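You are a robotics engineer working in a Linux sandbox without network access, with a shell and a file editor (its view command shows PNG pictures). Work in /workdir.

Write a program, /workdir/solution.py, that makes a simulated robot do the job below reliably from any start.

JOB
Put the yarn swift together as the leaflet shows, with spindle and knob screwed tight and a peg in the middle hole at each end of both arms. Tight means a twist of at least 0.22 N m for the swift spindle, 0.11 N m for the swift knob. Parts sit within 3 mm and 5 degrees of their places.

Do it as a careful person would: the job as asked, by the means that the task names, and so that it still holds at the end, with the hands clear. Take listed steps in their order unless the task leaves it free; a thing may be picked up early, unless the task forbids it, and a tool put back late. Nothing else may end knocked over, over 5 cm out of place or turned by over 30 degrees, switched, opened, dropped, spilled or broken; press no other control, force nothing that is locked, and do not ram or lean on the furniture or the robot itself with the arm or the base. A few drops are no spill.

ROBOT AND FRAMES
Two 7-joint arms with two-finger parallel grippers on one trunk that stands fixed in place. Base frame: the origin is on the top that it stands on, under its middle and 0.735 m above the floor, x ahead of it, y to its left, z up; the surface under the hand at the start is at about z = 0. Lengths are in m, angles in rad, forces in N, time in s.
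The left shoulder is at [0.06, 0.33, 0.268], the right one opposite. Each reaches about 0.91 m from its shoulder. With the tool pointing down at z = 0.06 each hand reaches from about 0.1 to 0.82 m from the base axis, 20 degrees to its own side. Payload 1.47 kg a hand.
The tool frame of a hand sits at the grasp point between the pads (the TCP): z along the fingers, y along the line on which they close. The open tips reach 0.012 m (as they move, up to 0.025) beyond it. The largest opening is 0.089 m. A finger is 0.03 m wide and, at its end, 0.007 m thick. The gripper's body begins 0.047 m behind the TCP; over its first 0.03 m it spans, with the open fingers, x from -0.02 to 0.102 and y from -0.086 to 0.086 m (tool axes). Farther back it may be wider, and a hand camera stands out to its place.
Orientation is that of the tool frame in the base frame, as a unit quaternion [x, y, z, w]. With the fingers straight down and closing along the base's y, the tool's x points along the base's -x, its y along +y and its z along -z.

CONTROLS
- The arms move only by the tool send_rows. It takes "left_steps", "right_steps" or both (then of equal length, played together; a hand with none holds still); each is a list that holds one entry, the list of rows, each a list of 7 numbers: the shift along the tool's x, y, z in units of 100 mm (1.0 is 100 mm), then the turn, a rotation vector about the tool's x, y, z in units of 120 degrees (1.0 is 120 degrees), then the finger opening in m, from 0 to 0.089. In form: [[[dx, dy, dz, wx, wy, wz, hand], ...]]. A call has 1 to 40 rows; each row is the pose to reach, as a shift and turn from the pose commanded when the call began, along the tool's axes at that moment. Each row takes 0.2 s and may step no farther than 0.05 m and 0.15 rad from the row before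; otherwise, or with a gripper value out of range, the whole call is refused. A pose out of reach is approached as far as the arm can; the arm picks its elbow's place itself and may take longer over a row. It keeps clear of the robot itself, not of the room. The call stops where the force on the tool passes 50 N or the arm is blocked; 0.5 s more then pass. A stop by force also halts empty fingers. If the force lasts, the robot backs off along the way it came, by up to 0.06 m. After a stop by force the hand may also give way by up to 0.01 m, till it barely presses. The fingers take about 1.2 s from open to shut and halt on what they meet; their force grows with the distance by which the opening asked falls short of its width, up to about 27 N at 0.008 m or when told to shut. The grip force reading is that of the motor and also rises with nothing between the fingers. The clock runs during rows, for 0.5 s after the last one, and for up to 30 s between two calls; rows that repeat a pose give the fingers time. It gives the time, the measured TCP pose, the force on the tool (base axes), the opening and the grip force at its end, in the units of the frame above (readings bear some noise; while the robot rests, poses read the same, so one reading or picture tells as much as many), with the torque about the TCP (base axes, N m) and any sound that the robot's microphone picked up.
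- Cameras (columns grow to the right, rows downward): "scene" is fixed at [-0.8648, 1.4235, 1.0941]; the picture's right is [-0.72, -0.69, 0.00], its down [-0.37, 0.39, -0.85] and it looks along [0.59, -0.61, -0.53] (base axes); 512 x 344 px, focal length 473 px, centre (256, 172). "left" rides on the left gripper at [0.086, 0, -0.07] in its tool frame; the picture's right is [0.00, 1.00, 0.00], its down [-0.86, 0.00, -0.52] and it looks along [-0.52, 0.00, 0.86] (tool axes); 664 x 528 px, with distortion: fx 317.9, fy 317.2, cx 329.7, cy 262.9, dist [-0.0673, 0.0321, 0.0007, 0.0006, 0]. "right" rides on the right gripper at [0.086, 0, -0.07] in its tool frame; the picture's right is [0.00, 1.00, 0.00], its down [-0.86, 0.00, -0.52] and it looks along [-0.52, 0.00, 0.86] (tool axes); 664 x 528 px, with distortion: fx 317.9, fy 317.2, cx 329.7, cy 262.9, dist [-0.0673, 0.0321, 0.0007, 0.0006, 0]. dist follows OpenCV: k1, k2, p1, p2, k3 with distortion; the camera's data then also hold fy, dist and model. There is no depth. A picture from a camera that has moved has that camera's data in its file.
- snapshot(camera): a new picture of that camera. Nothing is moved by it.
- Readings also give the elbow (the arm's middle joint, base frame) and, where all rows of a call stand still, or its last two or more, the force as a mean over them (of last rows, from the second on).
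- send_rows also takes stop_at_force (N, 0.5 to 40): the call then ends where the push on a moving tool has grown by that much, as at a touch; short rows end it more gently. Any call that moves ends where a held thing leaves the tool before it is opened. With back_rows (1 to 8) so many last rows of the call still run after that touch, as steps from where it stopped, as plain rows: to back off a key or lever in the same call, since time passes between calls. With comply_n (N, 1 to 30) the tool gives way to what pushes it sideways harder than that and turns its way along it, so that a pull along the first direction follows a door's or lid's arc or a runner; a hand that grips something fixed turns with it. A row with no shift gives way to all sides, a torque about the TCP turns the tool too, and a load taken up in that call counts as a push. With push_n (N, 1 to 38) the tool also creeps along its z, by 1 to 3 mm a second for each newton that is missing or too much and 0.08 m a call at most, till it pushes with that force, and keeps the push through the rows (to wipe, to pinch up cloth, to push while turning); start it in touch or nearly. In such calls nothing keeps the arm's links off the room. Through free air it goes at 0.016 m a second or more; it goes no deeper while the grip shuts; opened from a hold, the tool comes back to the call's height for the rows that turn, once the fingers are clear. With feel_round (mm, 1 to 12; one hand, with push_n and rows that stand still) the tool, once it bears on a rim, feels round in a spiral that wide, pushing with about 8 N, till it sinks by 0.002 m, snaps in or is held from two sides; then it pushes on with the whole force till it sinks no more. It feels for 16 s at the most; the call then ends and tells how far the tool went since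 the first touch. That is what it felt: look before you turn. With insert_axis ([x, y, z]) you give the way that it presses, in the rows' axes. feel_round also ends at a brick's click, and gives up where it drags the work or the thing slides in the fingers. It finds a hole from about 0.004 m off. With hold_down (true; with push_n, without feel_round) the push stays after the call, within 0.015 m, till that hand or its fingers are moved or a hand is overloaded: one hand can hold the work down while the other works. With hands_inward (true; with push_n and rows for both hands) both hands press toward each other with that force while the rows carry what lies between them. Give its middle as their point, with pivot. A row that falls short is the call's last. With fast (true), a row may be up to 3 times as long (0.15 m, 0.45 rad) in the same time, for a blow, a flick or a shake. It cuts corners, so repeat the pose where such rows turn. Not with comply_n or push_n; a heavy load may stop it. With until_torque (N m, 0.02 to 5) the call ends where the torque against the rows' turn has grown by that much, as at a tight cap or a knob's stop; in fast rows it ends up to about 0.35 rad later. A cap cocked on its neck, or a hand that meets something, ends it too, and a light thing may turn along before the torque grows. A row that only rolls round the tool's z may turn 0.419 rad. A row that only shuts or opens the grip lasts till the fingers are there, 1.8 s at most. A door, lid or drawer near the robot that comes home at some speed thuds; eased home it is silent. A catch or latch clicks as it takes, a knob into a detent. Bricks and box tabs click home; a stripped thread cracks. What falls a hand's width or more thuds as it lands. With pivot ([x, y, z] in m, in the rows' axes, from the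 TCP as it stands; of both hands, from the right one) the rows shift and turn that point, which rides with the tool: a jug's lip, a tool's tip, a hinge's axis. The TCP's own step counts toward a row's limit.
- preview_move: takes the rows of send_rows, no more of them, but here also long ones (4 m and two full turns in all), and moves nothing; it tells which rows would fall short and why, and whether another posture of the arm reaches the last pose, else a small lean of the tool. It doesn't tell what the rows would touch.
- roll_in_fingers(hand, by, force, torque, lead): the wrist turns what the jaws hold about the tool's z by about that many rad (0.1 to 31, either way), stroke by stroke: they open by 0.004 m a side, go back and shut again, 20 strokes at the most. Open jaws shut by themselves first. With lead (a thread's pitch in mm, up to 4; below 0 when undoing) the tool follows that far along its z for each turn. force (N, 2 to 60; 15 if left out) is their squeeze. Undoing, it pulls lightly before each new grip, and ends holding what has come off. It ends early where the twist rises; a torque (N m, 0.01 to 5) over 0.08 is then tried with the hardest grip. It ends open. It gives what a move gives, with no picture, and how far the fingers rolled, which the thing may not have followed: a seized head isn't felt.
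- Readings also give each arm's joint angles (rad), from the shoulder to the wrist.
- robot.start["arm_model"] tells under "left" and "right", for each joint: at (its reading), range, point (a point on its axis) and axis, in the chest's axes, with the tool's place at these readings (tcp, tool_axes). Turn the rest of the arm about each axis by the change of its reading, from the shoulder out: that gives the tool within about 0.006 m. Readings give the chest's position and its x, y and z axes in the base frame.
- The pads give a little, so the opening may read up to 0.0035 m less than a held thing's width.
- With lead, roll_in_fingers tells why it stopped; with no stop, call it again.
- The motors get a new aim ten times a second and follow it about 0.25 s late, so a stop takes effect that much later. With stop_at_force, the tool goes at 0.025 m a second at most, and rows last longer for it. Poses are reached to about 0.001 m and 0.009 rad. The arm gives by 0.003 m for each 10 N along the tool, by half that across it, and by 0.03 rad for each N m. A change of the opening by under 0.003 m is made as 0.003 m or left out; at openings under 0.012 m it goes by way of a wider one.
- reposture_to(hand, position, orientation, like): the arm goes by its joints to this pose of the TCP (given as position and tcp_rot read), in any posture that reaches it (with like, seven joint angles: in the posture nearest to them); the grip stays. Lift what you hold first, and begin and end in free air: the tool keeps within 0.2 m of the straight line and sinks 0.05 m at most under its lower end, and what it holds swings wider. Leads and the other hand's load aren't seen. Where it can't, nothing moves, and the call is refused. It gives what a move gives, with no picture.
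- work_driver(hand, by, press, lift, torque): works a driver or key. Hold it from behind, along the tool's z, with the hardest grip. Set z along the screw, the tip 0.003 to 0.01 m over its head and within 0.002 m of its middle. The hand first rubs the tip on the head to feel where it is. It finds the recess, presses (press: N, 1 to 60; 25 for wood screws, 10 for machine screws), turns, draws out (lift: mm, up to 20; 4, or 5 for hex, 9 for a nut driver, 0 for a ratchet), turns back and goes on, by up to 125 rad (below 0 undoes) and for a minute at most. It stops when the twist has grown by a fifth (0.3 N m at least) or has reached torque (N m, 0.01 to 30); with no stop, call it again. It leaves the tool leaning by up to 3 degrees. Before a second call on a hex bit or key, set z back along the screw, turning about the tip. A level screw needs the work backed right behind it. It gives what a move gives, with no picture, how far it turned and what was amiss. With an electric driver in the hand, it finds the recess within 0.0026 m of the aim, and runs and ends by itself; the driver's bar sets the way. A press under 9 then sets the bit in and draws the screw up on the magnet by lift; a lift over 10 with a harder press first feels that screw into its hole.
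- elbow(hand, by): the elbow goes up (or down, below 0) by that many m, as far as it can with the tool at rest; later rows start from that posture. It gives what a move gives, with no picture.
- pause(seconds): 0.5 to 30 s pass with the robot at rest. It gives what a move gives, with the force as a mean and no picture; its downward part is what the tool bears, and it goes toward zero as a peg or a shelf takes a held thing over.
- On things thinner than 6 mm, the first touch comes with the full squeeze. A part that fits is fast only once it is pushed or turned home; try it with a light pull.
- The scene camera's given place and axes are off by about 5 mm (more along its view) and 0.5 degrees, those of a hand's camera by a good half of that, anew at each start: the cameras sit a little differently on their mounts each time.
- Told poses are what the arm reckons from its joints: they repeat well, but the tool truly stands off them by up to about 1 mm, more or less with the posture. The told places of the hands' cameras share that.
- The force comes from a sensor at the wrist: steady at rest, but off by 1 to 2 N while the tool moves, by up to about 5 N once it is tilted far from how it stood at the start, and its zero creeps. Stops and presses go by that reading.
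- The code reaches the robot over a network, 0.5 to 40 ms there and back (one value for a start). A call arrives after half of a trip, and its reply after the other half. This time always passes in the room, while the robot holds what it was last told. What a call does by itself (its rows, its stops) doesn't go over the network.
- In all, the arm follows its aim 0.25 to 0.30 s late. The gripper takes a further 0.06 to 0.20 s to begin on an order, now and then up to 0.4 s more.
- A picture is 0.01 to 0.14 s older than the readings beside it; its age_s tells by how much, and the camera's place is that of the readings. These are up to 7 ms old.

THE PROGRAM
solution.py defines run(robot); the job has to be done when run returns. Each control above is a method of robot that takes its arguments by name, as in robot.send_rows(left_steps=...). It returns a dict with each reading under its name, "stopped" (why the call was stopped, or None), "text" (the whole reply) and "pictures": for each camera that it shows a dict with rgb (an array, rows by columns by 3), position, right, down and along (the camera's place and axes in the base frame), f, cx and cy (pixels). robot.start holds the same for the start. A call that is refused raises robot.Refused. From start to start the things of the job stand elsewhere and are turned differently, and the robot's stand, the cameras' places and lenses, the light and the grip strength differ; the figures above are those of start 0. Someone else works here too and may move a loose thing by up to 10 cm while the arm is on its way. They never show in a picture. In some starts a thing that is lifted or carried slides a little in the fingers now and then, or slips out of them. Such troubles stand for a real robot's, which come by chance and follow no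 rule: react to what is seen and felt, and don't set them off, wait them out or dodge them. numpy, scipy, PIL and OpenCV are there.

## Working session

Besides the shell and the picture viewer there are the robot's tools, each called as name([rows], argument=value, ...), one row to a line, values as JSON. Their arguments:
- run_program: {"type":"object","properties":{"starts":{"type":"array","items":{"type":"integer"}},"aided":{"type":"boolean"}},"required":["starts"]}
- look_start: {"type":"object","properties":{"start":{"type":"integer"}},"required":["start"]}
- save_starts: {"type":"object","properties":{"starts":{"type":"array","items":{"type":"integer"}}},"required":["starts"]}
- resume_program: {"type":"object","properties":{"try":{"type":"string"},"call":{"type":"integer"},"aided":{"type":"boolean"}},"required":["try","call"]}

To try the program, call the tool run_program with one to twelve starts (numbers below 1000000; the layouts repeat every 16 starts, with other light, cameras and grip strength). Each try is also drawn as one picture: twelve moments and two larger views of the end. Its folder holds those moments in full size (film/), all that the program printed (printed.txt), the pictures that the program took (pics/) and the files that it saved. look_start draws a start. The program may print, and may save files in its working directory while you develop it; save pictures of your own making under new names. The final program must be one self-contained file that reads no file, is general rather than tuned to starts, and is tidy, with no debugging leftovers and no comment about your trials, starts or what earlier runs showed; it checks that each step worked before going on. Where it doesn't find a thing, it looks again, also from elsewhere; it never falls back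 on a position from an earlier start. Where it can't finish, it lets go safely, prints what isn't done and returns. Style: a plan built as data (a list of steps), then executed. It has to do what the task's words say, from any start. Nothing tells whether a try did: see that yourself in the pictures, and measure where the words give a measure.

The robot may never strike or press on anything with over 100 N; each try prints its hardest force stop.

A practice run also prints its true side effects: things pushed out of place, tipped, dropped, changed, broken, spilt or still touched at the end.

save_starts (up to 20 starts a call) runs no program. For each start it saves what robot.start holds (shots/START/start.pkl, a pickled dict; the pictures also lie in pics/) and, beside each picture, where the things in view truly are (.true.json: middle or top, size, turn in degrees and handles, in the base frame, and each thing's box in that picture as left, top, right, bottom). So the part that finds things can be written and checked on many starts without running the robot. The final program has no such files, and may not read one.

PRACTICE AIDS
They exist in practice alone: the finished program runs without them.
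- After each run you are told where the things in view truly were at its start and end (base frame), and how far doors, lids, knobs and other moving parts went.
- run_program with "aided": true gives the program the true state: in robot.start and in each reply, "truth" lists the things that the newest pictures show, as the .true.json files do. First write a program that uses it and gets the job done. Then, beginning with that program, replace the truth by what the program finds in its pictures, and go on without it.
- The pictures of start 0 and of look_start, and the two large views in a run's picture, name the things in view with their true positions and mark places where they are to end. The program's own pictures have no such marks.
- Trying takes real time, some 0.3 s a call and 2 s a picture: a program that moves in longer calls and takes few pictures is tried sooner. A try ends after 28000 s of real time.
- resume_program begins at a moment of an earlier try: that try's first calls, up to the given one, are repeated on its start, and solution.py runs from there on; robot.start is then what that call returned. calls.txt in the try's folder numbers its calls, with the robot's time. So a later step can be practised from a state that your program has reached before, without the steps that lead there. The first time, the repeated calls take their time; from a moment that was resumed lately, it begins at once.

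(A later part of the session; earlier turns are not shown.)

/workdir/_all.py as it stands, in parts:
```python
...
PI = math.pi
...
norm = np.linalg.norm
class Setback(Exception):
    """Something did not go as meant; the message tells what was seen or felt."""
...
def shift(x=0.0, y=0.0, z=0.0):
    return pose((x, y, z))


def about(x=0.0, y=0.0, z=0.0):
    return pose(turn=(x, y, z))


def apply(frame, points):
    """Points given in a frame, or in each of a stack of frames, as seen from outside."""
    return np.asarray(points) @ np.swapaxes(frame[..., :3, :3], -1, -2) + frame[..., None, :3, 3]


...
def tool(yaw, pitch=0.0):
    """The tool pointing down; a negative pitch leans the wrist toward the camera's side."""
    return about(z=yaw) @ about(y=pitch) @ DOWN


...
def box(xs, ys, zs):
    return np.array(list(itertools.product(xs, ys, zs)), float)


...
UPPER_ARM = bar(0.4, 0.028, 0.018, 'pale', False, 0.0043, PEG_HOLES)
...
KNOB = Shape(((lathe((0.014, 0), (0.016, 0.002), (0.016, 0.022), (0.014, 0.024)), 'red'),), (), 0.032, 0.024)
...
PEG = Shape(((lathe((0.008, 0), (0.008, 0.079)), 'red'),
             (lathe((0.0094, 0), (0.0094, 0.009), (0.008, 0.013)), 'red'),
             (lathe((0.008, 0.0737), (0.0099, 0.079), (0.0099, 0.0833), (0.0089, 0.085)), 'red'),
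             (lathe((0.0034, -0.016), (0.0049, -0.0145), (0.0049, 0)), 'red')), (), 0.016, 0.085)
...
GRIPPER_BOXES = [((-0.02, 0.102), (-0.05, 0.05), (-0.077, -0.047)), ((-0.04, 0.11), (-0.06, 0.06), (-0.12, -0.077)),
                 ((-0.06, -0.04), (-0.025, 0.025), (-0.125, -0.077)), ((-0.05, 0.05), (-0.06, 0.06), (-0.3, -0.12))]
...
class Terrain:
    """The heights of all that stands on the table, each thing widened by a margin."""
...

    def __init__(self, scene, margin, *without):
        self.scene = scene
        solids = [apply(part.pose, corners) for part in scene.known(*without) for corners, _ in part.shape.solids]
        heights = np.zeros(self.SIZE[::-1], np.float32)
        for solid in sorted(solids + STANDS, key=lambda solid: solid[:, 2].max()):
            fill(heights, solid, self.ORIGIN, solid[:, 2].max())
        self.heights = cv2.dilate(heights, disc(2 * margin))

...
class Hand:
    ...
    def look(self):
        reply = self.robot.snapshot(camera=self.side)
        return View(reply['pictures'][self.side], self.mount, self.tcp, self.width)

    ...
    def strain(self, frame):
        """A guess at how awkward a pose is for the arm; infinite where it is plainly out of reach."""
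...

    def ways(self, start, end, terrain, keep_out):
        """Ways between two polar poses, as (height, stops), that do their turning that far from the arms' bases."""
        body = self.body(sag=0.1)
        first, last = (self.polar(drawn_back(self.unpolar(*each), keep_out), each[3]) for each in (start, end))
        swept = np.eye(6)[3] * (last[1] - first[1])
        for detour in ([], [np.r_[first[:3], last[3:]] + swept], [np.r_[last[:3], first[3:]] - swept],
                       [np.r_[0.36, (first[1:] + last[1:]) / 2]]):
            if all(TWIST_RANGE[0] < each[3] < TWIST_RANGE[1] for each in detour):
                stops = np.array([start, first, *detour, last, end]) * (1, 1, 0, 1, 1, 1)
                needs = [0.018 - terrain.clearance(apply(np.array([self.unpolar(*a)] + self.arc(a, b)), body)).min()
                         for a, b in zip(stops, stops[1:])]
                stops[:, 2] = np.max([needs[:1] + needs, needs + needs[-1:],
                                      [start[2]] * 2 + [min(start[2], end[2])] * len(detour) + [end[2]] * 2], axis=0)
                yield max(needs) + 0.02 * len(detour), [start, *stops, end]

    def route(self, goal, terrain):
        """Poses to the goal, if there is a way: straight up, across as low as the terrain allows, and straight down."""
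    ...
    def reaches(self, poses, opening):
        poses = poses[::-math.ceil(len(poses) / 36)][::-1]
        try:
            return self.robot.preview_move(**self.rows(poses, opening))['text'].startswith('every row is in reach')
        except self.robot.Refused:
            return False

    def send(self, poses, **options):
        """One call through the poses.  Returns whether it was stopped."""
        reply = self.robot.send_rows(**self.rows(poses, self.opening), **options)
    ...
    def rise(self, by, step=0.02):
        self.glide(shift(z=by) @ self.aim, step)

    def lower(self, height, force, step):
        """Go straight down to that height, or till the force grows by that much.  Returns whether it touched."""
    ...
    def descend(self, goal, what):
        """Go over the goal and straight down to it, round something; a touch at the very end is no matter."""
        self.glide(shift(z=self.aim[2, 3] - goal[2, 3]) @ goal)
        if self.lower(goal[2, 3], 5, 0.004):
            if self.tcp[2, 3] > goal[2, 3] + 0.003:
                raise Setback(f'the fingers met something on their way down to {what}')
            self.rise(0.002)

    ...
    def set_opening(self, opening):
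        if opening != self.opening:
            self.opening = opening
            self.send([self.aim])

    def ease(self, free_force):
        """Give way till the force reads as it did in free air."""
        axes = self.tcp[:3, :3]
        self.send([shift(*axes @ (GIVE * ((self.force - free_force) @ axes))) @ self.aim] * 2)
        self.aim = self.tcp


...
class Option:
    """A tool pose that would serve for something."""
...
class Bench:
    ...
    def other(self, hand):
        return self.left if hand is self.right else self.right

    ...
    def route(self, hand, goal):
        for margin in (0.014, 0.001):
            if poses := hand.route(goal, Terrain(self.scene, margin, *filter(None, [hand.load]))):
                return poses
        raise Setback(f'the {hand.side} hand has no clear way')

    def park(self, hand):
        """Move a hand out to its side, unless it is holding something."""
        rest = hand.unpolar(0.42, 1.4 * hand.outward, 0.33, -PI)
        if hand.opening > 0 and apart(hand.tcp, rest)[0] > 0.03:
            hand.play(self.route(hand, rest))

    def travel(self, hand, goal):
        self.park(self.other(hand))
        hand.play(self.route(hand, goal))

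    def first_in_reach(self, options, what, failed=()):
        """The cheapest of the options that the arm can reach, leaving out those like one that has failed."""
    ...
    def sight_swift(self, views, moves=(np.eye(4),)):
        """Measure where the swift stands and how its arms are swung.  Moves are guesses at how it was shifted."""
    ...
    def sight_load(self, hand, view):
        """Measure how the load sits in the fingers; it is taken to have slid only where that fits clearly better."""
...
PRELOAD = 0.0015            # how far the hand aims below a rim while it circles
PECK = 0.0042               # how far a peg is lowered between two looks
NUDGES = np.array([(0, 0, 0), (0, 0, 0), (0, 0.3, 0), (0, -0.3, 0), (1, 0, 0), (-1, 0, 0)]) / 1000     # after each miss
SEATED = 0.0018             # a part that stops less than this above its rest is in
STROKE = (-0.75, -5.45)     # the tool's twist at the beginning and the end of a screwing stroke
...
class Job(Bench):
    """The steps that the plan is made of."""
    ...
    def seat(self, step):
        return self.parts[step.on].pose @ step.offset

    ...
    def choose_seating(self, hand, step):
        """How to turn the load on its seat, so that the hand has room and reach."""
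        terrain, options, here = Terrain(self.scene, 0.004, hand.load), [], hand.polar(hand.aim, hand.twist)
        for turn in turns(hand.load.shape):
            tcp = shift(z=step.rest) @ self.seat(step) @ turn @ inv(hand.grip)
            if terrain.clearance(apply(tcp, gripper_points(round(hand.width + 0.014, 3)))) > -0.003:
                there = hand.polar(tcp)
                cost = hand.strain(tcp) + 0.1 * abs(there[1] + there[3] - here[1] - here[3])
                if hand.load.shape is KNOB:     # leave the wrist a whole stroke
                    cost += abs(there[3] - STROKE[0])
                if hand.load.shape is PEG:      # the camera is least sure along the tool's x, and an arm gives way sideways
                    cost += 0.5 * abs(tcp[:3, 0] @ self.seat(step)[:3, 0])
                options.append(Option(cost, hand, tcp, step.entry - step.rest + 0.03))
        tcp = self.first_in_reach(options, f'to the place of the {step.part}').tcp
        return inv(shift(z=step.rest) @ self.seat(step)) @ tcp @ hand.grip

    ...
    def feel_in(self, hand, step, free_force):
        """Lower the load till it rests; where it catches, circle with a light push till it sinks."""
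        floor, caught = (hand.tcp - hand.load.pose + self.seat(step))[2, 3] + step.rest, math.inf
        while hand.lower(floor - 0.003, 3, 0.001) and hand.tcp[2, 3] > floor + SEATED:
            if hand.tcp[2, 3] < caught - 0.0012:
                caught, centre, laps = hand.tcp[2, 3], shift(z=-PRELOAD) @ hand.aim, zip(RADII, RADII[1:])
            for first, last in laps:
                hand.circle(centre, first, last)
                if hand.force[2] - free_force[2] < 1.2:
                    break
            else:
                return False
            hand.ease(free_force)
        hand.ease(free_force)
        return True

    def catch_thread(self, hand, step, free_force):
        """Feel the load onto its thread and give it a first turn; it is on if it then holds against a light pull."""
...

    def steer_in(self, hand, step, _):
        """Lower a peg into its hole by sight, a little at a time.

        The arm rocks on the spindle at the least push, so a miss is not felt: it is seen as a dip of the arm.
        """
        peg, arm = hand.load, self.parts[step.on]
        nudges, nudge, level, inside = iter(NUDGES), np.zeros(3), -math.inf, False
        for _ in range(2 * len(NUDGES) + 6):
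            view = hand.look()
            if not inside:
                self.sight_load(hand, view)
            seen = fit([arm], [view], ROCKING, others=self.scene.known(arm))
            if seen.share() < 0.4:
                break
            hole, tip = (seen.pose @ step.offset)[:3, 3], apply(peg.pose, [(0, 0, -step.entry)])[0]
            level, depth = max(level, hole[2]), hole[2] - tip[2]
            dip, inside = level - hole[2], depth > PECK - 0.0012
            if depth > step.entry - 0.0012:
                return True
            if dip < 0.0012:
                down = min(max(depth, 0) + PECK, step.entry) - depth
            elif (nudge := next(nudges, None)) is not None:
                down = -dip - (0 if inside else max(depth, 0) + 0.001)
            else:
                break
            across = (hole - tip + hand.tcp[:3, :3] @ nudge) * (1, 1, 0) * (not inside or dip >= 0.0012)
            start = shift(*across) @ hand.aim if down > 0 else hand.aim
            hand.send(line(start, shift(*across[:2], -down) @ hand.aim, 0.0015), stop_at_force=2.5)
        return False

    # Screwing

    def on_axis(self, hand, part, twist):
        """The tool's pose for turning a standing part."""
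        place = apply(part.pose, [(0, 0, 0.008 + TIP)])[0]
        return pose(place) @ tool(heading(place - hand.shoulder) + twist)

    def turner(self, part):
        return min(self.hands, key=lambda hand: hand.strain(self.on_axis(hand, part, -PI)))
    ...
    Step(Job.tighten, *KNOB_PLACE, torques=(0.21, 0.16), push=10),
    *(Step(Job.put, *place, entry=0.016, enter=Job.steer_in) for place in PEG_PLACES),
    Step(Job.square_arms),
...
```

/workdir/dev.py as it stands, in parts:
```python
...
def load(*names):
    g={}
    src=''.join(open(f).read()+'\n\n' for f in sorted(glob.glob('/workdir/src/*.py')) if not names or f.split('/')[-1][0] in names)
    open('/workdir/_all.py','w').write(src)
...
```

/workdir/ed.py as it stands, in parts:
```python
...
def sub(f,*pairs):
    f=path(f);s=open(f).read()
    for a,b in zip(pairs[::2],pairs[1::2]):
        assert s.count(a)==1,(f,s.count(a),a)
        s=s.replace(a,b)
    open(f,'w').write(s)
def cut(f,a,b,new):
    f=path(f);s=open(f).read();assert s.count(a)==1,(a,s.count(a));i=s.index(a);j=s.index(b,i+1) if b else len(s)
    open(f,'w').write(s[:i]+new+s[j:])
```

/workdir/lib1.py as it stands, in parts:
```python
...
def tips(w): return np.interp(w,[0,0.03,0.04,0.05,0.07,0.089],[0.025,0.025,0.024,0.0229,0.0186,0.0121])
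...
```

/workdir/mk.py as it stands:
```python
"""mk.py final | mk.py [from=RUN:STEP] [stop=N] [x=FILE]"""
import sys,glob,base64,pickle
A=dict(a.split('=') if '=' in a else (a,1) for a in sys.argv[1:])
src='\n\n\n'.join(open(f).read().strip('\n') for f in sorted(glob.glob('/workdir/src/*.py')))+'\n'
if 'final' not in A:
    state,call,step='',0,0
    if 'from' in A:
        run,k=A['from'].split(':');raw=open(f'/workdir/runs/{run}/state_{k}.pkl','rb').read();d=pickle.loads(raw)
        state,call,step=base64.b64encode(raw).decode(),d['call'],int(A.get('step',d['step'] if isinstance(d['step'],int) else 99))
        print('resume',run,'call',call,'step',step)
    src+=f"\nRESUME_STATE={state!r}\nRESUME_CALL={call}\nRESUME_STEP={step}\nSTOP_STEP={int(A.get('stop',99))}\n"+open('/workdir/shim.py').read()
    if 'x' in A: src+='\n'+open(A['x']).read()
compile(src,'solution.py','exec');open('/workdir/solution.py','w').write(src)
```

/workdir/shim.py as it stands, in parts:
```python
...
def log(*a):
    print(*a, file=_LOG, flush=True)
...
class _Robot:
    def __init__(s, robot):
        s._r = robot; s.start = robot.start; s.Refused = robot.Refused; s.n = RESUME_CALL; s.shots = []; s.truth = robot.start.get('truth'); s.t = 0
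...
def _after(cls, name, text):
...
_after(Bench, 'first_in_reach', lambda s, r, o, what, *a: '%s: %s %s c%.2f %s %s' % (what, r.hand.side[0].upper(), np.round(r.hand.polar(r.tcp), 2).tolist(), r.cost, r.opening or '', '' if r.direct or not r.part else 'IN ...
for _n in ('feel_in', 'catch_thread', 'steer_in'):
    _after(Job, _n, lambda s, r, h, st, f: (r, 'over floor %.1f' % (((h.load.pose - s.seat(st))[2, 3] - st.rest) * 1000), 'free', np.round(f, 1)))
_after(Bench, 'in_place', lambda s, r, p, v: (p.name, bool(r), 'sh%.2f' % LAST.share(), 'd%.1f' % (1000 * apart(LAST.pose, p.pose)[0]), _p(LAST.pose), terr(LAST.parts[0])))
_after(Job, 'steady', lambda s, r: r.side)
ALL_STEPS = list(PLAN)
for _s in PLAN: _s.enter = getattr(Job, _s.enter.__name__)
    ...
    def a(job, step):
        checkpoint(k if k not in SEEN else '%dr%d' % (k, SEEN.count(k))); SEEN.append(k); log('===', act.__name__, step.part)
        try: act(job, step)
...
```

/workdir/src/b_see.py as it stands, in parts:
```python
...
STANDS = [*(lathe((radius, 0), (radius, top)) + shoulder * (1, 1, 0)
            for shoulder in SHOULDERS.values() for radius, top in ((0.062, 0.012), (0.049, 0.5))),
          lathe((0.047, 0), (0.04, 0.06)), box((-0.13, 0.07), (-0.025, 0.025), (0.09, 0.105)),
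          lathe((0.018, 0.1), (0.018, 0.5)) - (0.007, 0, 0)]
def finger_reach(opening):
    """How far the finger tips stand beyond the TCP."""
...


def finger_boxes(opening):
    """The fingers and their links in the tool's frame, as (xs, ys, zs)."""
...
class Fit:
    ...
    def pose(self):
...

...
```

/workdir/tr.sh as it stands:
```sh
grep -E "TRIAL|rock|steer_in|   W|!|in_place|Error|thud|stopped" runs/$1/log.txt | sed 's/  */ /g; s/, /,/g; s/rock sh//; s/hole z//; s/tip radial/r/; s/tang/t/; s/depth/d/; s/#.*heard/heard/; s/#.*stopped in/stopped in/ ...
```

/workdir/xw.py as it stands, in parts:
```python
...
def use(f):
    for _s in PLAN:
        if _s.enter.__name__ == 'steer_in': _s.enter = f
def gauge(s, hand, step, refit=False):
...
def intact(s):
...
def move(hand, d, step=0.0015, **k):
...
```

```bash
cd /workdir && sed -n '/^def steer_in/,$p' x25.py; sh tr.sh 025_start19 | cut -c1-900; echo; tail -12 runs/025_start19/log.txt | cut -c1-220
```

```text
def steer_in(s, hand, step, free):
    hole, tip, seen = gauge(s, hand, step, True); level = hole[2]
    out = hole - s.parts['lower foot'].pose[:3, 3]; out[2] = 0; out /= norm(out)
    for k, dip in enumerate((1, 1, 1.5, 1.5, 2, 2, 2, 2, 2.5, 2.5, 3, 3, 3, 3, 4, 4, 4, 4, 5, 5)):
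        log('TRIAL snap', dip); off = 0.001 * (-1) ** k
        move(hand, (hole - tip + off * out + (0, 0, 0.001))); top = hand.aim
        move(hand, (0, 0, -0.0023 - dip / 1000), stop_at_force=2.5)
        for j in range(3):
            hole, tip, seen = gauge(s, hand, step)
            if level - hole[2] < 0.0004 or seen.share() < 0.4: break
            move(hand, (hole - tip) * (1, 1, 0))
        hand.send(line(hand.aim, shift(z=top[2, 3] + 0.001 - hand.aim[2, 3]) @ hand.aim, 0.0015))
        hole, tip, seen = gauge(s, hand, step, True)
        if (seen.share() < 0.7 or k % 4 == 3) and not intact(s): raise Done
    raise Done
use(steer_in)
 0.85  81.25 r -1.54 t -0.18 d -4.65;
TRIAL snap 1; 0.79  80.80 r 0.54 t 0.19 d 2.60; 0.79  80.61 r 0.88 t 0.14 d 2.01; 0.78  81.97 r 0.18 t 0.13 d 3.38; 0.82  81.52 r 0.07 t 0.28 d -1.53;
TRIAL snap 1; 0.76  80.95 r -0.63 t -0.20 d 2.01; 0.78  81.48 r -0.74 t -0.23 d -2.12;
TRIAL snap 1.5; 0.79  81.10 r 0.52 t 0.24 d 2.41; 0.84  81.32 r 0.74 t 0.02 d -1.90;
TRIAL snap 1.5; 0.77  80.73 r -0.59 t -0.44 d 2.52; 0.80  80.78 r -0.57 t -0.41 d 2.46; 0.79  82.31 r 0.45 t 0.20 d 4.09; 0.86  81.41 r -0.11 t 0.40 d -1.99; W [([483,-45,115],0),([193,-55,134],0),([332,95,115],0),([345,-194,115],0),([339,-50,20],0)];
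TRIAL snap 2; 0.77  80.57 r 1.07 t -0.48 d 1.97; 0.79  82.67 r 0.56 t -0.32 d 4.28; 0.81  81.70 r 0.13 t 0.42 d -1.22;
TRIAL snap 2; 0.80  81.02 r -0.95 t -0.03 d 2.01; 0.82  81.40 r -1.02 t -0.19 d -2.31;
TRIAL snap 2; 0.83  80.88 r 0.73 t -0.52 d 2.27; 0.80  81.82 r 1.19 t -0.26 d -1.70;
TRIAL snap 2; 0.79  81.51 r -0.74 t -0.38 d 2.38; 0.80  81.44 r -0.79 t -0.29 d -2.35; W [([483,-44,115],0),([194,-55,135],0),([332,95,115],0),([345,-194,115],0),([339,-50,20],0)];
TRIAL snap 2.5; 0.82  80.50 r 0.41 t -0.14 d 2.71; 0.81  80.55 r 0.34 t -0.07 d 2.66; 0.82  86.78 r 0.12 t 0.46 d 9.20; 0.84  81.58 r 0.14 t 0.69 d -2.11;
TRIAL snap 2.5; 0.80  79.88 r -0.60 t 0.31 d 2.30; 0.82  85.47 r 0.03 t -0.17 d 7.69; 0.79  88.69 r 0.06 t -0.06 d 5.24;
TRIAL snap 3; 0.85  81.57 r -0.08 t -0.18 d -2.98; 0.85  81.39 r 0.75 t 0.28 d -8.55;
TRIAL snap 3; 0.79  80.51 r -1.08 t -0.22 d 2.38; 0.77  81.99 r -0.49 t 0.33 d 3.85; 0.79  81.27 r -0.32 t 0.64 d -2.43; W [([484,-45,115],0),([194,-55,135],0),([332,95,115],0),([345,-194,115],0),([339,-50,20],0)];
TRIAL snap 3; 0.81  79.72 r 1.23 t -0.72 d 2.10; 0.75  87.07 r -0.20 t -0.36 d 9.37; 0.83  81.23 r 0.26 t 0.15 d -2.53;
TRIAL snap 3; 0.82  78.87 r -0.88 t -0.49 d 2.23; 0.81  79.47 r -0.66 t 0.04 d 2.62; 0.82  86.72 r 0.09 t 0.04 d 9.98; 0.80  90.19 r -0.04 t 0.08 d 6.99;
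TRIAL snap 4; 0.84  81.55 r 0.75 t -0.08 d -3.15; 0.87  81.32 r -0.01 t -0.17 d -10.79;
TRIAL snap 4; 0.74  77.56 r 1.80 t -6.60 d 0.95; 0.04  82.18 r -1.81 t 7.55 d 6.67; 0.03  81.82 r -1.15 t 9.96 d -1.53; W [([502,-40,10],90),([196,-63,136],2),([386,82,115],0),([532,-452,12],92),([333,-54,20],0)]; !! ;

      #570 shot 46 right
    rock sh0.74 hole z 77.56  tip radial 1.80 tang -6.60 depth 0.95
      #571 1087s send r n5  [196.4 -60.8 175.1] w19.6 F [-0.4  0.   0. ] T [-0.01 -0.04 -0.01] 
      #572 shot 47 right
    rock sh0.04 hole z 82.18  tip radial -1.81 tang 7.55 depth 6.67
      #573 1089s send r n5  [196.3 -60.9 182.8] w19.6 F [-0.3  0.2  0.4] T [-0.04 -0.03 -0.01] 
      #574 shot 48 right
    sight_load ('sh0.89 q0.89', 'grip', '(-4.3 1.3 83.4 y-0.7 t178.1)', 'err [ 0.6 -1.  -2.2] true [0.196, -0.063, 0.136] y1 t2') 0.2s
    rock sh0.03 hole z 81.82  tip radial -1.15 tang 9.96 depth -1.53
   W [([502, -40, 10], 90), ([196, -63, 136], 2), ([386, 82, 115], 0), ([532, -452, 12], 92), ([333, -54, 20], 0)]
  !! 
=== STEP 18 call 575
```

```bash
cd /workdir && python - <<'E'
import pickle,cv2,numpy as np
S=pickle.load(open('runs/026_start19/shots.pkl','rb'))
ims=[cv2.imdecode(S[i]['pic']['rgb'],1)[...,::-1] for i in (4,5)]
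cv2.imwrite('pics/a.png',np.hstack(ims))
E
```

```text
(no output)
```

View /workdir/pics/a.png

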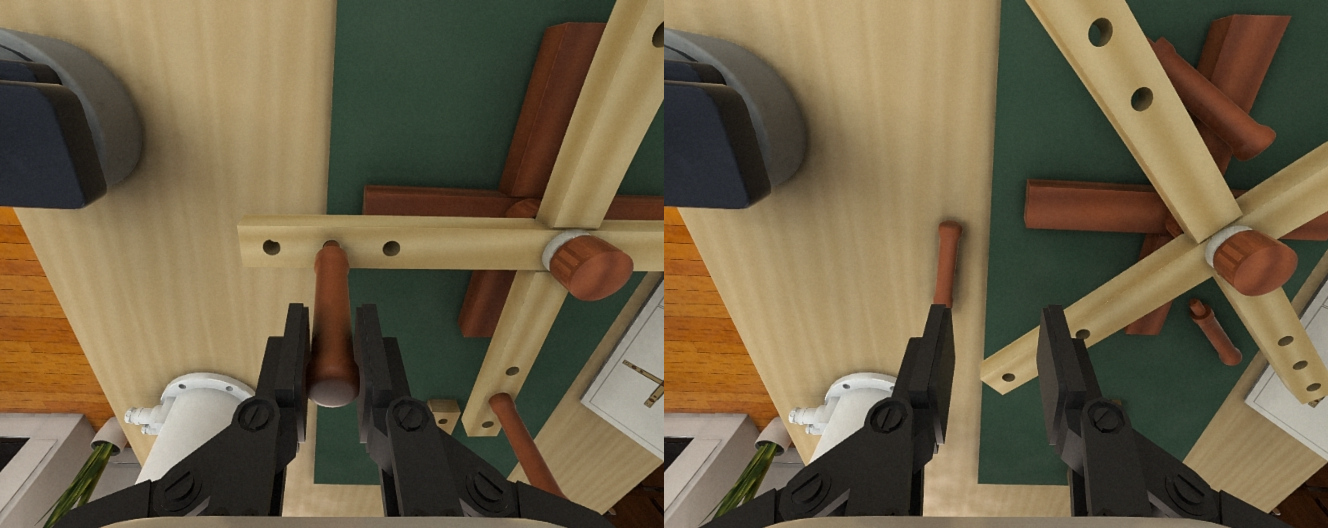

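```bash
cd /workdir && cat xw.py > x27.py && cat >> x27.py <<'E'
def steer_in(s, hand, step, free):
    hole, tip, seen = gauge(s, hand, step, True)
    out = hole - s.parts['lower foot'].pose[:3, 3]; out[2] = 0; out /= norm(out)
    move(hand, hole - tip - 0.018 * out + (0, 0, 0.012)); top = hand.aim
    for d in (2, 2, 4, 4, 6, 6, 8, 8, 8):
        log('TRIAL flick', d)
        cyc = [shift(z=z / 1000) @ top for z in (-11, -12 - d / 2, -12 - d, -12 - d, 25, 25, 10, 0)]
        hand.send(cyc * 5)
        if not intact(s): break
        hole, tip, seen = gauge(s, hand, step, True)
        move(hand, hole - tip - 0.018 * out + (0, 0, 0.012)); top = hand.aim
    raise Done
use(steer_in)
E
python mk.py from=020_start19:15 step=17 stop=18 x=x27.py
```

```text
resume 020_start19 call 449 step 17
```

resume_program(try="020_start19", call=449, aided=true)

```text
start 19: the program ran to its end; ended at 1013 s after 19 calls; force stops 0; side effects: swift peg2 on the floor; swift peg1 is still touched; picture: runs/027_start19/film.png
truly, at the start (base frame, m): upper swift foot middle [0.298, 0.387, 0.018], turned -85.0 degrees; bearing ring middle [0.199, 0.237, 0.013], turned -158.0 degrees; bearing ring middle [0.185, 0.288, 0.011], turned -176.0 degrees; swift arm middle [0.455, 0.195, 0.018], turned -90.0 degrees; swift arm middle [0.455, -0.295, 0.018], turned -90.0 degrees; swift peg middle [0.34, -0.31, 0.062], turned -90.0 degrees; swift peg middle [0.34, -0.358, 0.062], turned -90.0 degrees; swift peg middle [0.34, -0.406, 0.062], turned -90.0 degrees; swift peg middle [0.34, -0.454, 0.062], turned -90.0 degrees; swift spindle middle [0.28, 0.114, 0.026], turned -1.0 degrees; swift knob middle [0.26, -0.351, 0.021], turned 46.0 degrees; yarn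 swift leaflet middle [0.61, -0.085, 0.133], turned -88.0 degrees; lower swift foot middle [0.34, -0.05, 0.02], turned -90.0 degrees; green work board middle [0.34, -0.05, 0.014], turned -90.0 degrees
truly, at the end (base frame, m): upper swift foot middle [0.337, -0.051, 0.02], turned 2.0 degrees; bearing ring middle [0.337, -0.05, 0.085], turned -159.0 degrees; swift arm middle [0.337, -0.05, 0.072], turned -76.0 degrees; swift arm middle [0.337, -0.05, 0.072], turned -165.0 degrees; swift peg middle [0.338, -0.255, 0.019], turned -144.0 degrees; swift peg middle [0.211, -0.054, 0.144], turned 0.0 degrees; swift peg middle [0.374, -0.191, 0.115], turned -3.0 degrees; swift spindle middle [0.337, -0.051, 0.057], turned -100.0 degrees; swift knob middle [0.337, -0.051, 0.102], turned 136.0 degrees; lower swift foot middle [0.337, -0.051, 0.02], turned -88.0 degrees; green work board middle [0.34, -0.05, 0.014], turned -90.0 degrees; yarn swift leaflet middle [0.61, -0.085, 0.133], turned -88.0 degrees
put peg 4: 
Not done: put peg 4
calls 468 shots 4 sim 1013 cpu 4
```

```bash
cd /workdir && tail -12 runs/027_start19/log.txt | cut -c1-260; ls runs/027_start19/film
```

```text
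    sight_load ('sh0.86 q0.86', 'grip', '(-1.4 -0.2 83.3 y-2.0 t179.7)', 'err [ 0.3  0.4 -0.8] true [0.194, -0.055, 0.163] y0 t0') 0.2s
    sight_swift ('sh0.76', [('lower foot', '0.41', '(338.5 -49.3 9.0 y91.0 t0.0)'), ('lower arm', '0.84', '(338.5 -49.3 63.4 y92.3 t0.0)'), ('upper arm', '0.84', '(338.5 -49.3 63.4 y2.1 t0.0)')], 'err [-0.5  0.7 -0. ] true [0.339, -0.05, 0.02] y-89 t0') 1.2s
      #464 1001s send r n5  [194.1 -53.7 184.7] w19.6 F [-0.2  0.   0.3] T [ 0.   -0.03 -0.01] 
      #465 shot 3 right
    sight_load ('sh0.90 q0.90', 'grip', '(-1.7 -0.5 83.3 y-2.0 t179.6)', 'err [-0.1 -0.2 -0.1] true [0.194, -0.055, 0.136] y0 t0') 0.2s
    rock sh0.80 hole z 81.34  tip radial -0.07 tang 0.30 depth -4.03
      #466 1005s send r n14  [211.6 -52.1 192.6] w19.6 F [-0.3  0.2  0.2] T [-0.04 -0.03 -0.01] 
TRIAL flick 2
      #467 1013s send r n40  [211.4 -52.8 192.3] w19.6 F [-0.2  0.   0.2] T [ 0.   -0.02 -0.01] heard: thud, thud, thud, thud
   W [([338, -255, 19], 90), ([211, -54, 144], 0), ([374, -191, 115], 0), ([337, -51, 20], 0)]
  !! 
=== STEP 18 call 468
00_978s.png
01_978s.png
02_978s.png
03_1013s.png
04_1013s.png
05_1013s.png
06_1013s.png
07_1013s.png
08_1013s.png
09_1013s.png
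10_1013s.png
11_1013s.png
```

```bash
cd /workdir && cp -r src src_027 && cat ed.py && python - <<'E'
from ed import *
cut('f_job','    def steer_in(self','    # Screwing','''    def hold_arms(self, hands):
        """Straddle the knob and press on the upper arm with the finger tips.  Returns the hand that presses."""
        opening, options = KNOB.width + 0.02, []
        for hand, yaw, pitch in itertools.product(hands, (-PI / 2, PI / 2), (0.55, 0.4, 0.7)):
            corner = self.parts['upper arm'].pose @ about(z=yaw) @ shift(0.006, 0, UPPER_ARM.height)
            tcp = corner @ tool(0, pitch) @ shift(0.015, 0, -finger_reach(opening))
            if hand.outward * tcp[1, 2] < 0:    # leaning to its own side
                options.append(Option(hand.strain(tcp) + abs(pitch - 0.55), hand, tcp, opening=opening))
        hold = self.first_in_reach(options, 'to hold the arms')
        hand, height = hold.hand, hold.tcp[2, 3]
        self.travel(hand, hold.hover)
        hand.set_opening(opening)
        free_force = hand.force
        hand.descend(shift(z=0.006) @ hold.tcp, 'the arms')
        if not hand.lower(height - 0.006, 3, 0.001):
            raise Setback('the fingers do not meet the upper arm')
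        for _ in range(2):
            hand.ease(free_force + (0, 0, HOLDING_FORCE))
        return hand

    def feel_in_held(self, hand, step, free_force):
        """Feel a peg in while the other hand keeps the arms from rocking on the spindle."""
        holder = self.hold_arms([self.other(hand)])
        seated = self.feel_in(hand, step, free_force)
        holder.rise(0.008, 0.001)
        self.park(holder)
        return seated

''')
sub('f_job','''PECK = 0.0042               # how far a peg is lowered between two looks
NUDGES = np.array([(0, 0, 0), (0, 0, 0), (0, 0.3, 0), (0, -0.3, 0), (1, 0, 0), (-1, 0, 0)]) / 1000     # after each miss
''','''HOLDING_FORCE = 20          # on the arms
''','''            else:
                return False
            hand.ease(free_force)
''','''            else:
                hand.ease(free_force)
                return False
            hand.ease(free_force)
''','enter=Job.steer_in','enter=Job.feel_in_held',
'''                if hand.load.shape is PEG:      # the camera is least sure along the tool's x, and an arm gives way sideways
                    cost += 0.5 * abs(tcp[:3, 0] @ self.seat(step)[:3, 0])
''','''                if hand.load.shape is PEG:      # keep away from the hand that will hold the arms
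                    cost -= 10 * norm((tcp @ shift(0.06, 0, -0.2) - shift(y=-0.1 * hand.outward) @ self.home)[:2, 3])
''')
sub('d_hand','''    def __init__(self, scene, margin, *without):
        self.scene = scene
''','''    def __init__(self, scene, margin, *without, extra=()):
        self.scene = scene
''','sorted(solids + STANDS,','sorted([*solids, *STANDS, *extra],',
'''    def ways(self''','''    def solids(self):
        return [apply(self.tcp, box(*sides)) for sides in GRIPPER_BOXES + finger_boxes(self.width)]

    def ways(self''')
sub('e_work','''        for margin in (0.014, 0.001):
            if poses := hand.route(goal, Terrain(self.scene, margin, *filter(None, [hand.load]))):
                return poses
''','''        for margin in (0.014, 0.001):
            terrain = Terrain(self.scene, margin, *filter(None, [hand.load]), extra=self.other(hand).solids())
            if poses := hand.route(goal, terrain):
                return poses
''')
sub('shim.py',"('feel_in', 'catch_thread', 'steer_in')","('feel_in', 'catch_thread', 'feel_in_held')","_after(Job, 'steady', lambda s, r: r.side)","_after(Job, 'steady', lambda s, r: r.side)\n_after(Job, 'hold_arms', lambda s, r, *a: (r.side, r.force.round(1)))")
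sub('xw.py',"== 'steer_in'","== 'feel_in_held'")
E
cat xw.py > x28.py && cat >> x28.py <<'E'
def steer_in(s, hand, step, free):
    hole, tip, seen = gauge(s, hand, step, True)
    out = hole - s.parts['lower foot'].pose[:3, 3]; out[2] = 0; out /= norm(out); side = np.cross((0, 0, 1), out)
    holder = s.hold_arms([s.other(hand)]); R = hand.robot
    OFFS = [(0, 0), (0.6, 0), (-0.6, 0), (0, 0.8), (1, 0), (-1, 0), (0, -1), (1.5, 0), (-1.5, 0), (1, 1), (-1, -1), (2, 0), (-2, 0), (0, 2), (3, 0), (-2, 2), (0.8, 0), (-0.8, 0), (0.5, 0.5), (-0.5, 0.5)]
    for k, (a, b) in enumerate(OFFS):
        hole, tip, seen = gauge(s, hand, step, True)
        log('TRIAL held', a, b, 'holder', np.round(R.last.get(holder.side + '_wrist_force', 0), 1))
        move(hand, hole - tip + (a * out + b * side) / 1000 + (0, 0, 0.003))
        free = hand.force
        s.feel_in(hand, step, free)
        move(hand, (0, 0, 0.020), 0.003)
        if k % 4 == 3 and not intact(s): break
    raise Done
use(steer_in)
E
python mk.py from=020_start19:15 step=17 stop=18 x=x28.py
```

```text
def path(f): return '/workdir/'+(f if '.' in f else f'src/{f}.py')
def sub(f,*pairs):
    f=path(f);s=open(f).read()
    for a,b in zip(pairs[::2],pairs[1::2]):
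        assert s.count(a)==1,(f,s.count(a),a)
        s=s.replace(a,b)
    open(f,'w').write(s)
def cut(f,a,b,new):
    f=path(f);s=open(f).read();assert s.count(a)==1,(a,s.count(a));i=s.index(a);j=s.index(b,i+1) if b else len(s)
    open(f,'w').write(s[:i]+new+s[j:])
resume 020_start19 call 449 step 17
```

resume_program(try="020_start19", call=449, aided=true)

```text
start 19: the program ran to its end; ended at 1070 s after 49 calls; force stops 0; side effects: swift arm1 is still touched; swift peg1 is still touched; picture: runs/028_start19/film.png
truly, at the start (base frame, m): upper swift foot middle [0.298, 0.387, 0.018], turned -85.0 degrees; bearing ring middle [0.199, 0.237, 0.013], turned -158.0 degrees; bearing ring middle [0.185, 0.288, 0.011], turned -176.0 degrees; swift arm middle [0.455, 0.195, 0.018], turned -90.0 degrees; swift arm middle [0.455, -0.295, 0.018], turned -90.0 degrees; swift peg middle [0.34, -0.31, 0.062], turned -90.0 degrees; swift peg middle [0.34, -0.358, 0.062], turned -90.0 degrees; swift peg middle [0.34, -0.406, 0.062], turned -90.0 degrees; swift peg middle [0.34, -0.454, 0.062], turned -90.0 degrees; swift spindle middle [0.28, 0.114, 0.026], turned -1.0 degrees; swift knob middle [0.26, -0.351, 0.021], turned 46.0 degrees; yarn swift leaflet middle [0.61, -0.085, 0.133], turned -88.0 degrees; lower swift foot middle [0.34, -0.05, 0.02], turned -90.0 degrees; green work board middle [0.34, -0.05, 0.014], turned -90.0 degrees
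truly, at the end (base frame, m): upper swift foot middle [0.341, -0.056, 0.02], turned 1.0 degrees; bearing ring middle [0.341, -0.056, 0.085], turned -171.0 degrees; swift arm middle [0.341, -0.056, 0.072], turned -117.0 degrees; swift arm middle [0.341, -0.056, 0.072], turned 153.0 degrees; swift peg middle [0.501, -0.065, 0.01], turned 180.0 degrees; swift peg middle [0.193, -0.057, 0.137], turned 107.0 degrees; swift peg middle [0.234, -0.097, 0.03], turned -19.0 degrees; swift spindle middle [0.341, -0.056, 0.057], turned -101.0 degrees; swift knob middle [0.341, -0.056, 0.102], turned 134.0 degrees; lower swift foot middle [0.341, -0.056, 0.02], turned -90.0 degrees; green work board middle [0.34, -0.05, 0.014], turned -90.0 degrees; yarn swift leaflet middle [0.61, -0.085, 0.133], turned -88.0 degrees
put peg 4: 
Not done: put peg 4
calls 498 shots 8 sim 1070 cpu 10
```

```bash
cd /workdir && tail -52 runs/028_start19/log.txt | cut -c1-250
```

```text
    first_in_reach to hold the arms: L [0.47, -0.93, 0.11, -3.74, -0.31, -0.45] c0.01 0.052000000000000005  0.1s
      #467 1009s send l n22  [506.8 335.5 307.9] w45.6 F [0.2 0.1 0. ] T [ 0.    0.03 -0.01] 
      #468 1014s send l n22  [338.7 -44.2 159.1] w45.6 F [ 0.1 -0.4  0.6] T [0.12 0.   0.  ] 
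      #469 1015s send l n1  [338.8 -44.2 159.1] w51.6 F [-0.2 -0.3  0.6] T [ 0.09 -0.04  0.02] 
      #470 1016s send l n3  [338.4 -45.3 159. ] w51.6 F [ 0.1 -0.3  0.2] T [0.08 0.01 0.  ] 
      #471 1019s send l n12 {'stop_at_force': 5} [338.4 -45.  114.7] w51.6 F [-0.3 -0.1  0.3] T [ 0.06 -0.04  0.03] 
      #472 1022s send l n13 {'stop_at_force': 3} [338.6 -44.8 107.5] w51.6 F [ 0.  -0.1  0.8] T [0.09 0.   0.  ] stopped in row 10 (left hand): TOUCH
      #473 1022s send l n2  [339.7 -45.7 107.3] w52.8 F [-2.6  3.2 12.4] T [0.17 0.13 0.  ] 
      #474 1024s send l n2  [340.1 -46.1 107.2] w52.8 F [-1.8  2.9 16.8] T [ 0.23  0.11 -0.03] 
    hold_arms ('left', array([-1.8,  2.9, 16.8])) 0.2s
      #475 shot 4 right
    sight_load ('sh0.88 q0.88', 'grip', '(-0.1 0.2 83.1 y-0.1 t179.9)', 'err [-0.  -0.2 -0.8] true [0.194, -0.055, 0.137] y108 t0') 0.2s
    rock sh0.90 hole z 83.07  tip radial -0.78 tang -1.33 depth -2.63
TRIAL held 0 0 holder 0
      #476 1025s send r n2  [193.3 -56.2 184.5] w19.6 F [-0.6  0.4  0.1] T [-0.06 -0.07  0.  ] 
      #477 1031s send r n24 {'stop_at_force': 3} [192.9 -56.1 162.7] w19.6 F [-0.6 -0.4  2.3] T [ 0.04 -0.05 -0.01] 
      #478 1032s send r n2  [192.9 -56.2 162.7] w19.6 F [-0.2  0.3  2. ] T [-0.05 -0.04 -0.01] 
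    feel_in (True, 'over floor -1.8', 'free', array([-0.6,  0.4,  0.1])) 0.0s
      #479 1034s send r n7  [193.4 -56.6 182.6] w19.6 F [-0.7  0.1  0. ] T [-0.03 -0.09 -0.01] 
      #480 shot 5 right
    sight_load ('sh0.82 q0.82', 'grip', '(-1.4 -0.2 83.1 y-0.1 t179.1)', 'err [ 0.1  0.4 -1. ] true [0.194, -0.057, 0.135] y108 t1') 0.2s
    rock sh0.88 hole z 83.69  tip radial -1.25 tang -0.59 depth 0.18
TRIAL held 0.6 0 holder 0
      #481 1035s send r n3  [191.6 -57.8 186. ] w19.6 F [-0.4  0.4  0.3] T [-0.05 -0.04 -0.01] 
      #482 1038s send r n25 {'stop_at_force': 3} [191.4 -57.5 178.8] w19.6 F [-0.7  0.5  1.1] T [-0.06 -0.06  0.  ] stopped in row 10 (right hand): TOUCH
      #483 1040s send r n9  [191.4 -57.4 177.1] w19.2 F [-0.4  0.2  0.3] T [-0.04 -0.04 -0.01] 
      #484 1041s send r n2  [191.4 -57.4 177.2] w19.2 F [-0.3  0.3  0.1] T [-0.05 -0.02 -0.01] 
      #485 1045s send r n16 {'stop_at_force': 3} [192.  -57.2 161.4] w19.2 F [-0.5  0.2  0.4] T [-0.04 -0.06  0.  ] 
      #486 1046s send r n2  [192.  -57.2 161.2] w19.2 F [-0.3  0.2  0.4] T [-0.03 -0.03  0.  ] 
    feel_in (True, 'over floor -3.3', 'free', array([-0.4,  0.4,  0.3])) 0.1s
      #487 1048s send r n7  [191.7 -57.2 181.5] w19.2 F [-0.1  0.   0.2] T [-0.01  0.   -0.01] 
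      #488 shot 6 right
    sight_load ('sh0.79 q0.79', 'grip', '(-1.5 2.3 83.3 y-0.2 t176.7)', 'err [ 3.2  1.1 -4.3] true [0.191, -0.056, 0.137] y107 t2') 2.2s
    rock sh0.03 hole z 81.14  tip radial 2.36 tang -0.15 depth -1.11
TRIAL held -0.6 0 holder 0
      #489 1051s send r n3  [195.2 -57.3 183.5] w19.2 F [-0.3  0.   0.3] T [-0.01 -0.03  0.  ] 
      #490 1056s send r n22 {'stop_at_force': 3} [195.  -57.1 161.7] w19.2 F [-0.4  0.   0.5] T [ 0.   -0.05  0.  ] 
      #491 1057s send r n2  [195.  -57.1 161.6] w19.2 F [-0.1  0.   0.6] T [-0.01  0.   -0.01] 
    feel_in (True, 'over floor -3.1', 'free', array([-0.3,  0. ,  0.3])) 0.0s
      #492 1059s send r n7  [194.5 -57.6 181.5] w19.2 F [-0.3 -0.1  0. ] T [ 0.01 -0.04  0.  ] 
      #493 shot 7 right
    sight_load ('sh0.73 q0.73', 'grip', '(-2.1 2.6 83.2 y-0.2 t176.9)', 'err [ 3.3  1.  -4.3] true [0.194, -0.056, 0.137] y107 t2') 2.2s
    rock sh0.04 hole z 81.31  tip radial -0.97 tang 0.24 depth -0.96
TRIAL held 0 0.8 holder 0
      #494 1062s send r n2  [194.5 -57.5 183.8] w19.2 F [0.  0.2 0.1] T [-0.05  0.01 -0.01] 
      #495 1067s send r n22 {'stop_at_force': 3} [193.8 -58.1 162.2] w19.2 F [-0.4  0.1  0.4] T [-0.03 -0.05  0.  ] 
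      #496 1068s send r n2  [193.8 -58.1 162.2] w19.2 F [-0.4  0.2  0.3] T [-0.04 -0.04  0.  ] 
    feel_in (True, 'over floor -2.5', 'free', array([0. , 0.2, 0.1])) 0.0s
      #497 1070s send r n7  [193.6 -58.  182. ] w19.2 F [-0.4  0.1  0.2] T [-0.03 -0.04 -0.01] 
   W [([501, -65, 10], 90), ([193, -57, 137], 2), ([234, -97, 30], 70), ([341, -56, 20], 0)]
  !! 
=== STEP 18 call 498
```

View /workdir/runs/028_start19/film.png

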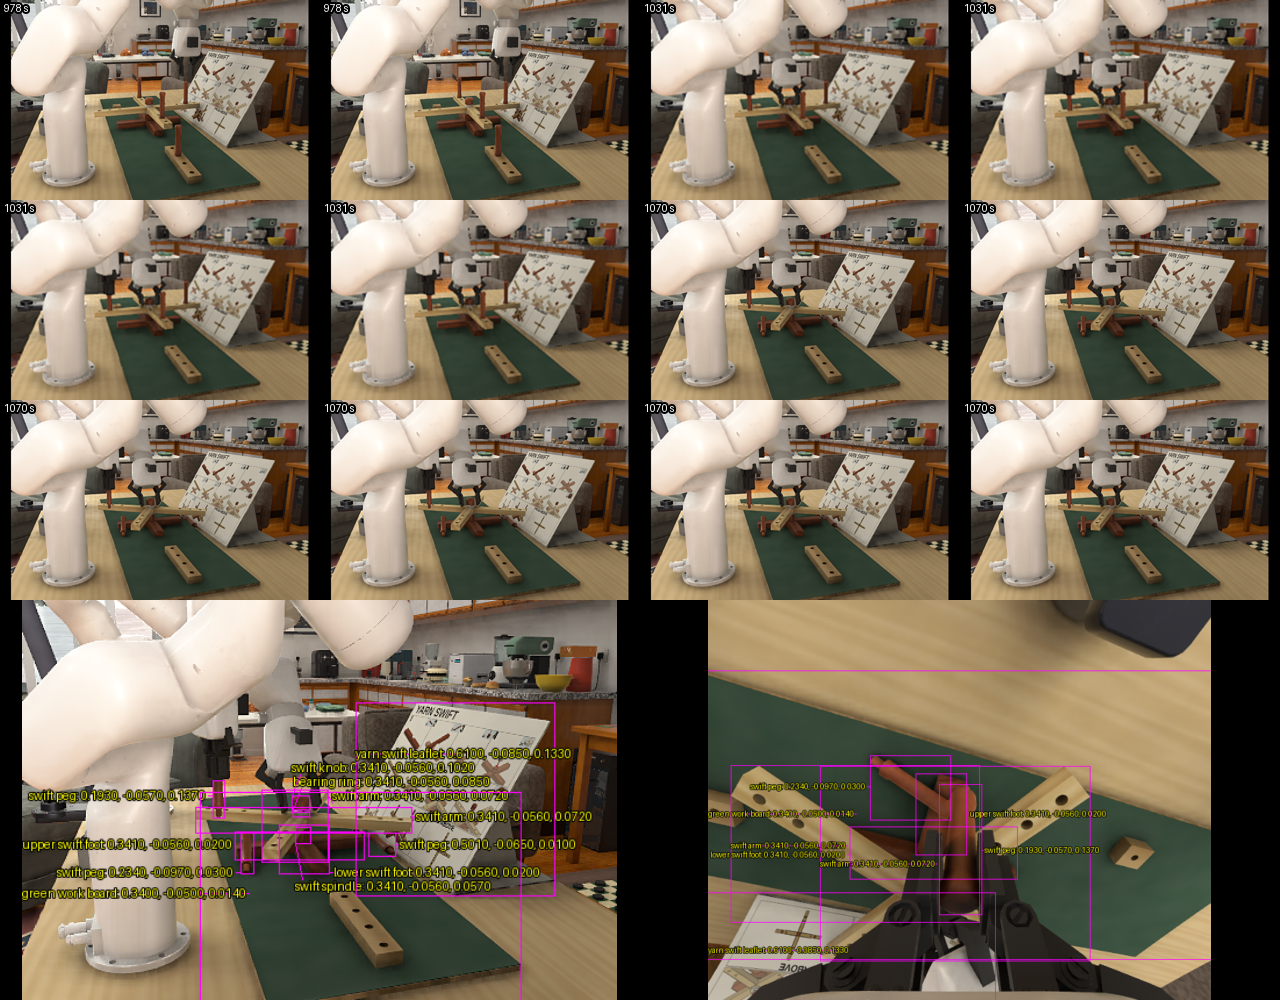

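```bash
cd /workdir && cat xw.py > x29.py && cat >> x29.py <<'E'
_i2 = Job.__init__
def _swap(s, *a):
    _i2(s, *a); p3, p4 = s.parts['peg 3'], s.parts['peg 4']
    p3.pose, p4.pose = p4.pose, p3.pose; p3.base = s.scene.board
Job.__init__ = _swap
def steer_in(s, hand, step, free):
    hole, tip, seen = gauge(s, hand, step, True); axis = s.parts['lower foot'].pose[:3, 3]
    out = hole - axis; out[2] = 0; out /= norm(out)
    move(hand, hole - tip - 0.018 * out + (0, 0, 0.012)); top = hand.aim
    def flicks(top, ds):
        for d in ds:
            log('TRIAL flick', d)
            cyc = [shift(z=z / 1000) @ top for z in (-11, -12 - d / 2, -12 - d, -12 - d, 25, 25, 10, 0)]
            hand.send(cyc * 5)
            if not intact(s): raise Done
    flicks(top, (2, 2, 4, 4, 6, 6, 8, 8))
    s.sight_swift([hand.look()]); s.sight_load(hand, hand.look()); tip = apply(hand.load.pose, [(0, 0, -0.016)])[0]
    spot = min(apply(s.parts['lower arm'].pose, [(0.088, 0, 0.030), (-0.088, 0, 0.030)]), key=lambda p: p[1])
    move(hand, spot - tip, 0.01); log('TRIAL lower arm')
    flicks(hand.aim, (1, 1, 2, 2, 3, 3, 4, 4, 5, 5))
    raise Done
use(steer_in)
E
python mk.py from=020_start19:15 step=17 stop=18 x=x29.py
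```

```text
resume 020_start19 call 449 step 17
```

resume_program(try="020_start19", call=449, aided=true)

```text
start 19: the program ran to its end; ended at 1101 s after 41 calls; force stops 0; side effects: swift peg0 is still touched; picture: runs/029_start19/film.png
truly, at the start (base frame, m): upper swift foot middle [0.298, 0.387, 0.018], turned -85.0 degrees; bearing ring middle [0.199, 0.237, 0.013], turned -158.0 degrees; bearing ring middle [0.185, 0.288, 0.011], turned -176.0 degrees; swift arm middle [0.455, 0.195, 0.018], turned -90.0 degrees; swift arm middle [0.455, -0.295, 0.018], turned -90.0 degrees; swift peg middle [0.34, -0.31, 0.062], turned -90.0 degrees; swift peg middle [0.34, -0.358, 0.062], turned -90.0 degrees; swift peg middle [0.34, -0.406, 0.062], turned -90.0 degrees; swift peg middle [0.34, -0.454, 0.062], turned -90.0 degrees; swift spindle middle [0.28, 0.114, 0.026], turned -1.0 degrees; swift knob middle [0.26, -0.351, 0.021], turned 46.0 degrees; yarn swift leaflet middle [0.61, -0.085, 0.133], turned -88.0 degrees; lower swift foot middle [0.34, -0.05, 0.02], turned -90.0 degrees; green work board middle [0.34, -0.05, 0.014], turned -90.0 degrees
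truly, at the end (base frame, m): upper swift foot middle [0.325, -0.051, 0.02], turned -3.0 degrees; bearing ring middle [0.326, -0.051, 0.085], turned -99.0 degrees; swift arm middle [0.326, -0.051, 0.072], turned 5.0 degrees; swift arm middle [0.326, -0.051, 0.072], turned -84.0 degrees; swift peg middle [0.343, -0.138, 0.144], turned 109.0 degrees; swift peg middle [0.34, -0.358, 0.062], turned -90.0 degrees; swift peg middle [0.181, -0.064, 0.115], turned -7.0 degrees; swift peg middle [0.53, -0.181, 0.047], turned -133.0 degrees; swift spindle middle [0.326, -0.051, 0.057], turned -103.0 degrees; swift knob middle [0.326, -0.051, 0.102], turned 133.0 degrees; lower swift foot middle [0.326, -0.051, 0.02], turned -94.0 degrees; green work board middle [0.34, -0.05, 0.014], turned -90.0 degrees; yarn swift leaflet middle [0.61, -0.085, 0.133], turned -88.0 degrees
put peg 4: 
Not done: put peg 4
calls 490 shots 6 sim 1101 cpu 6
```

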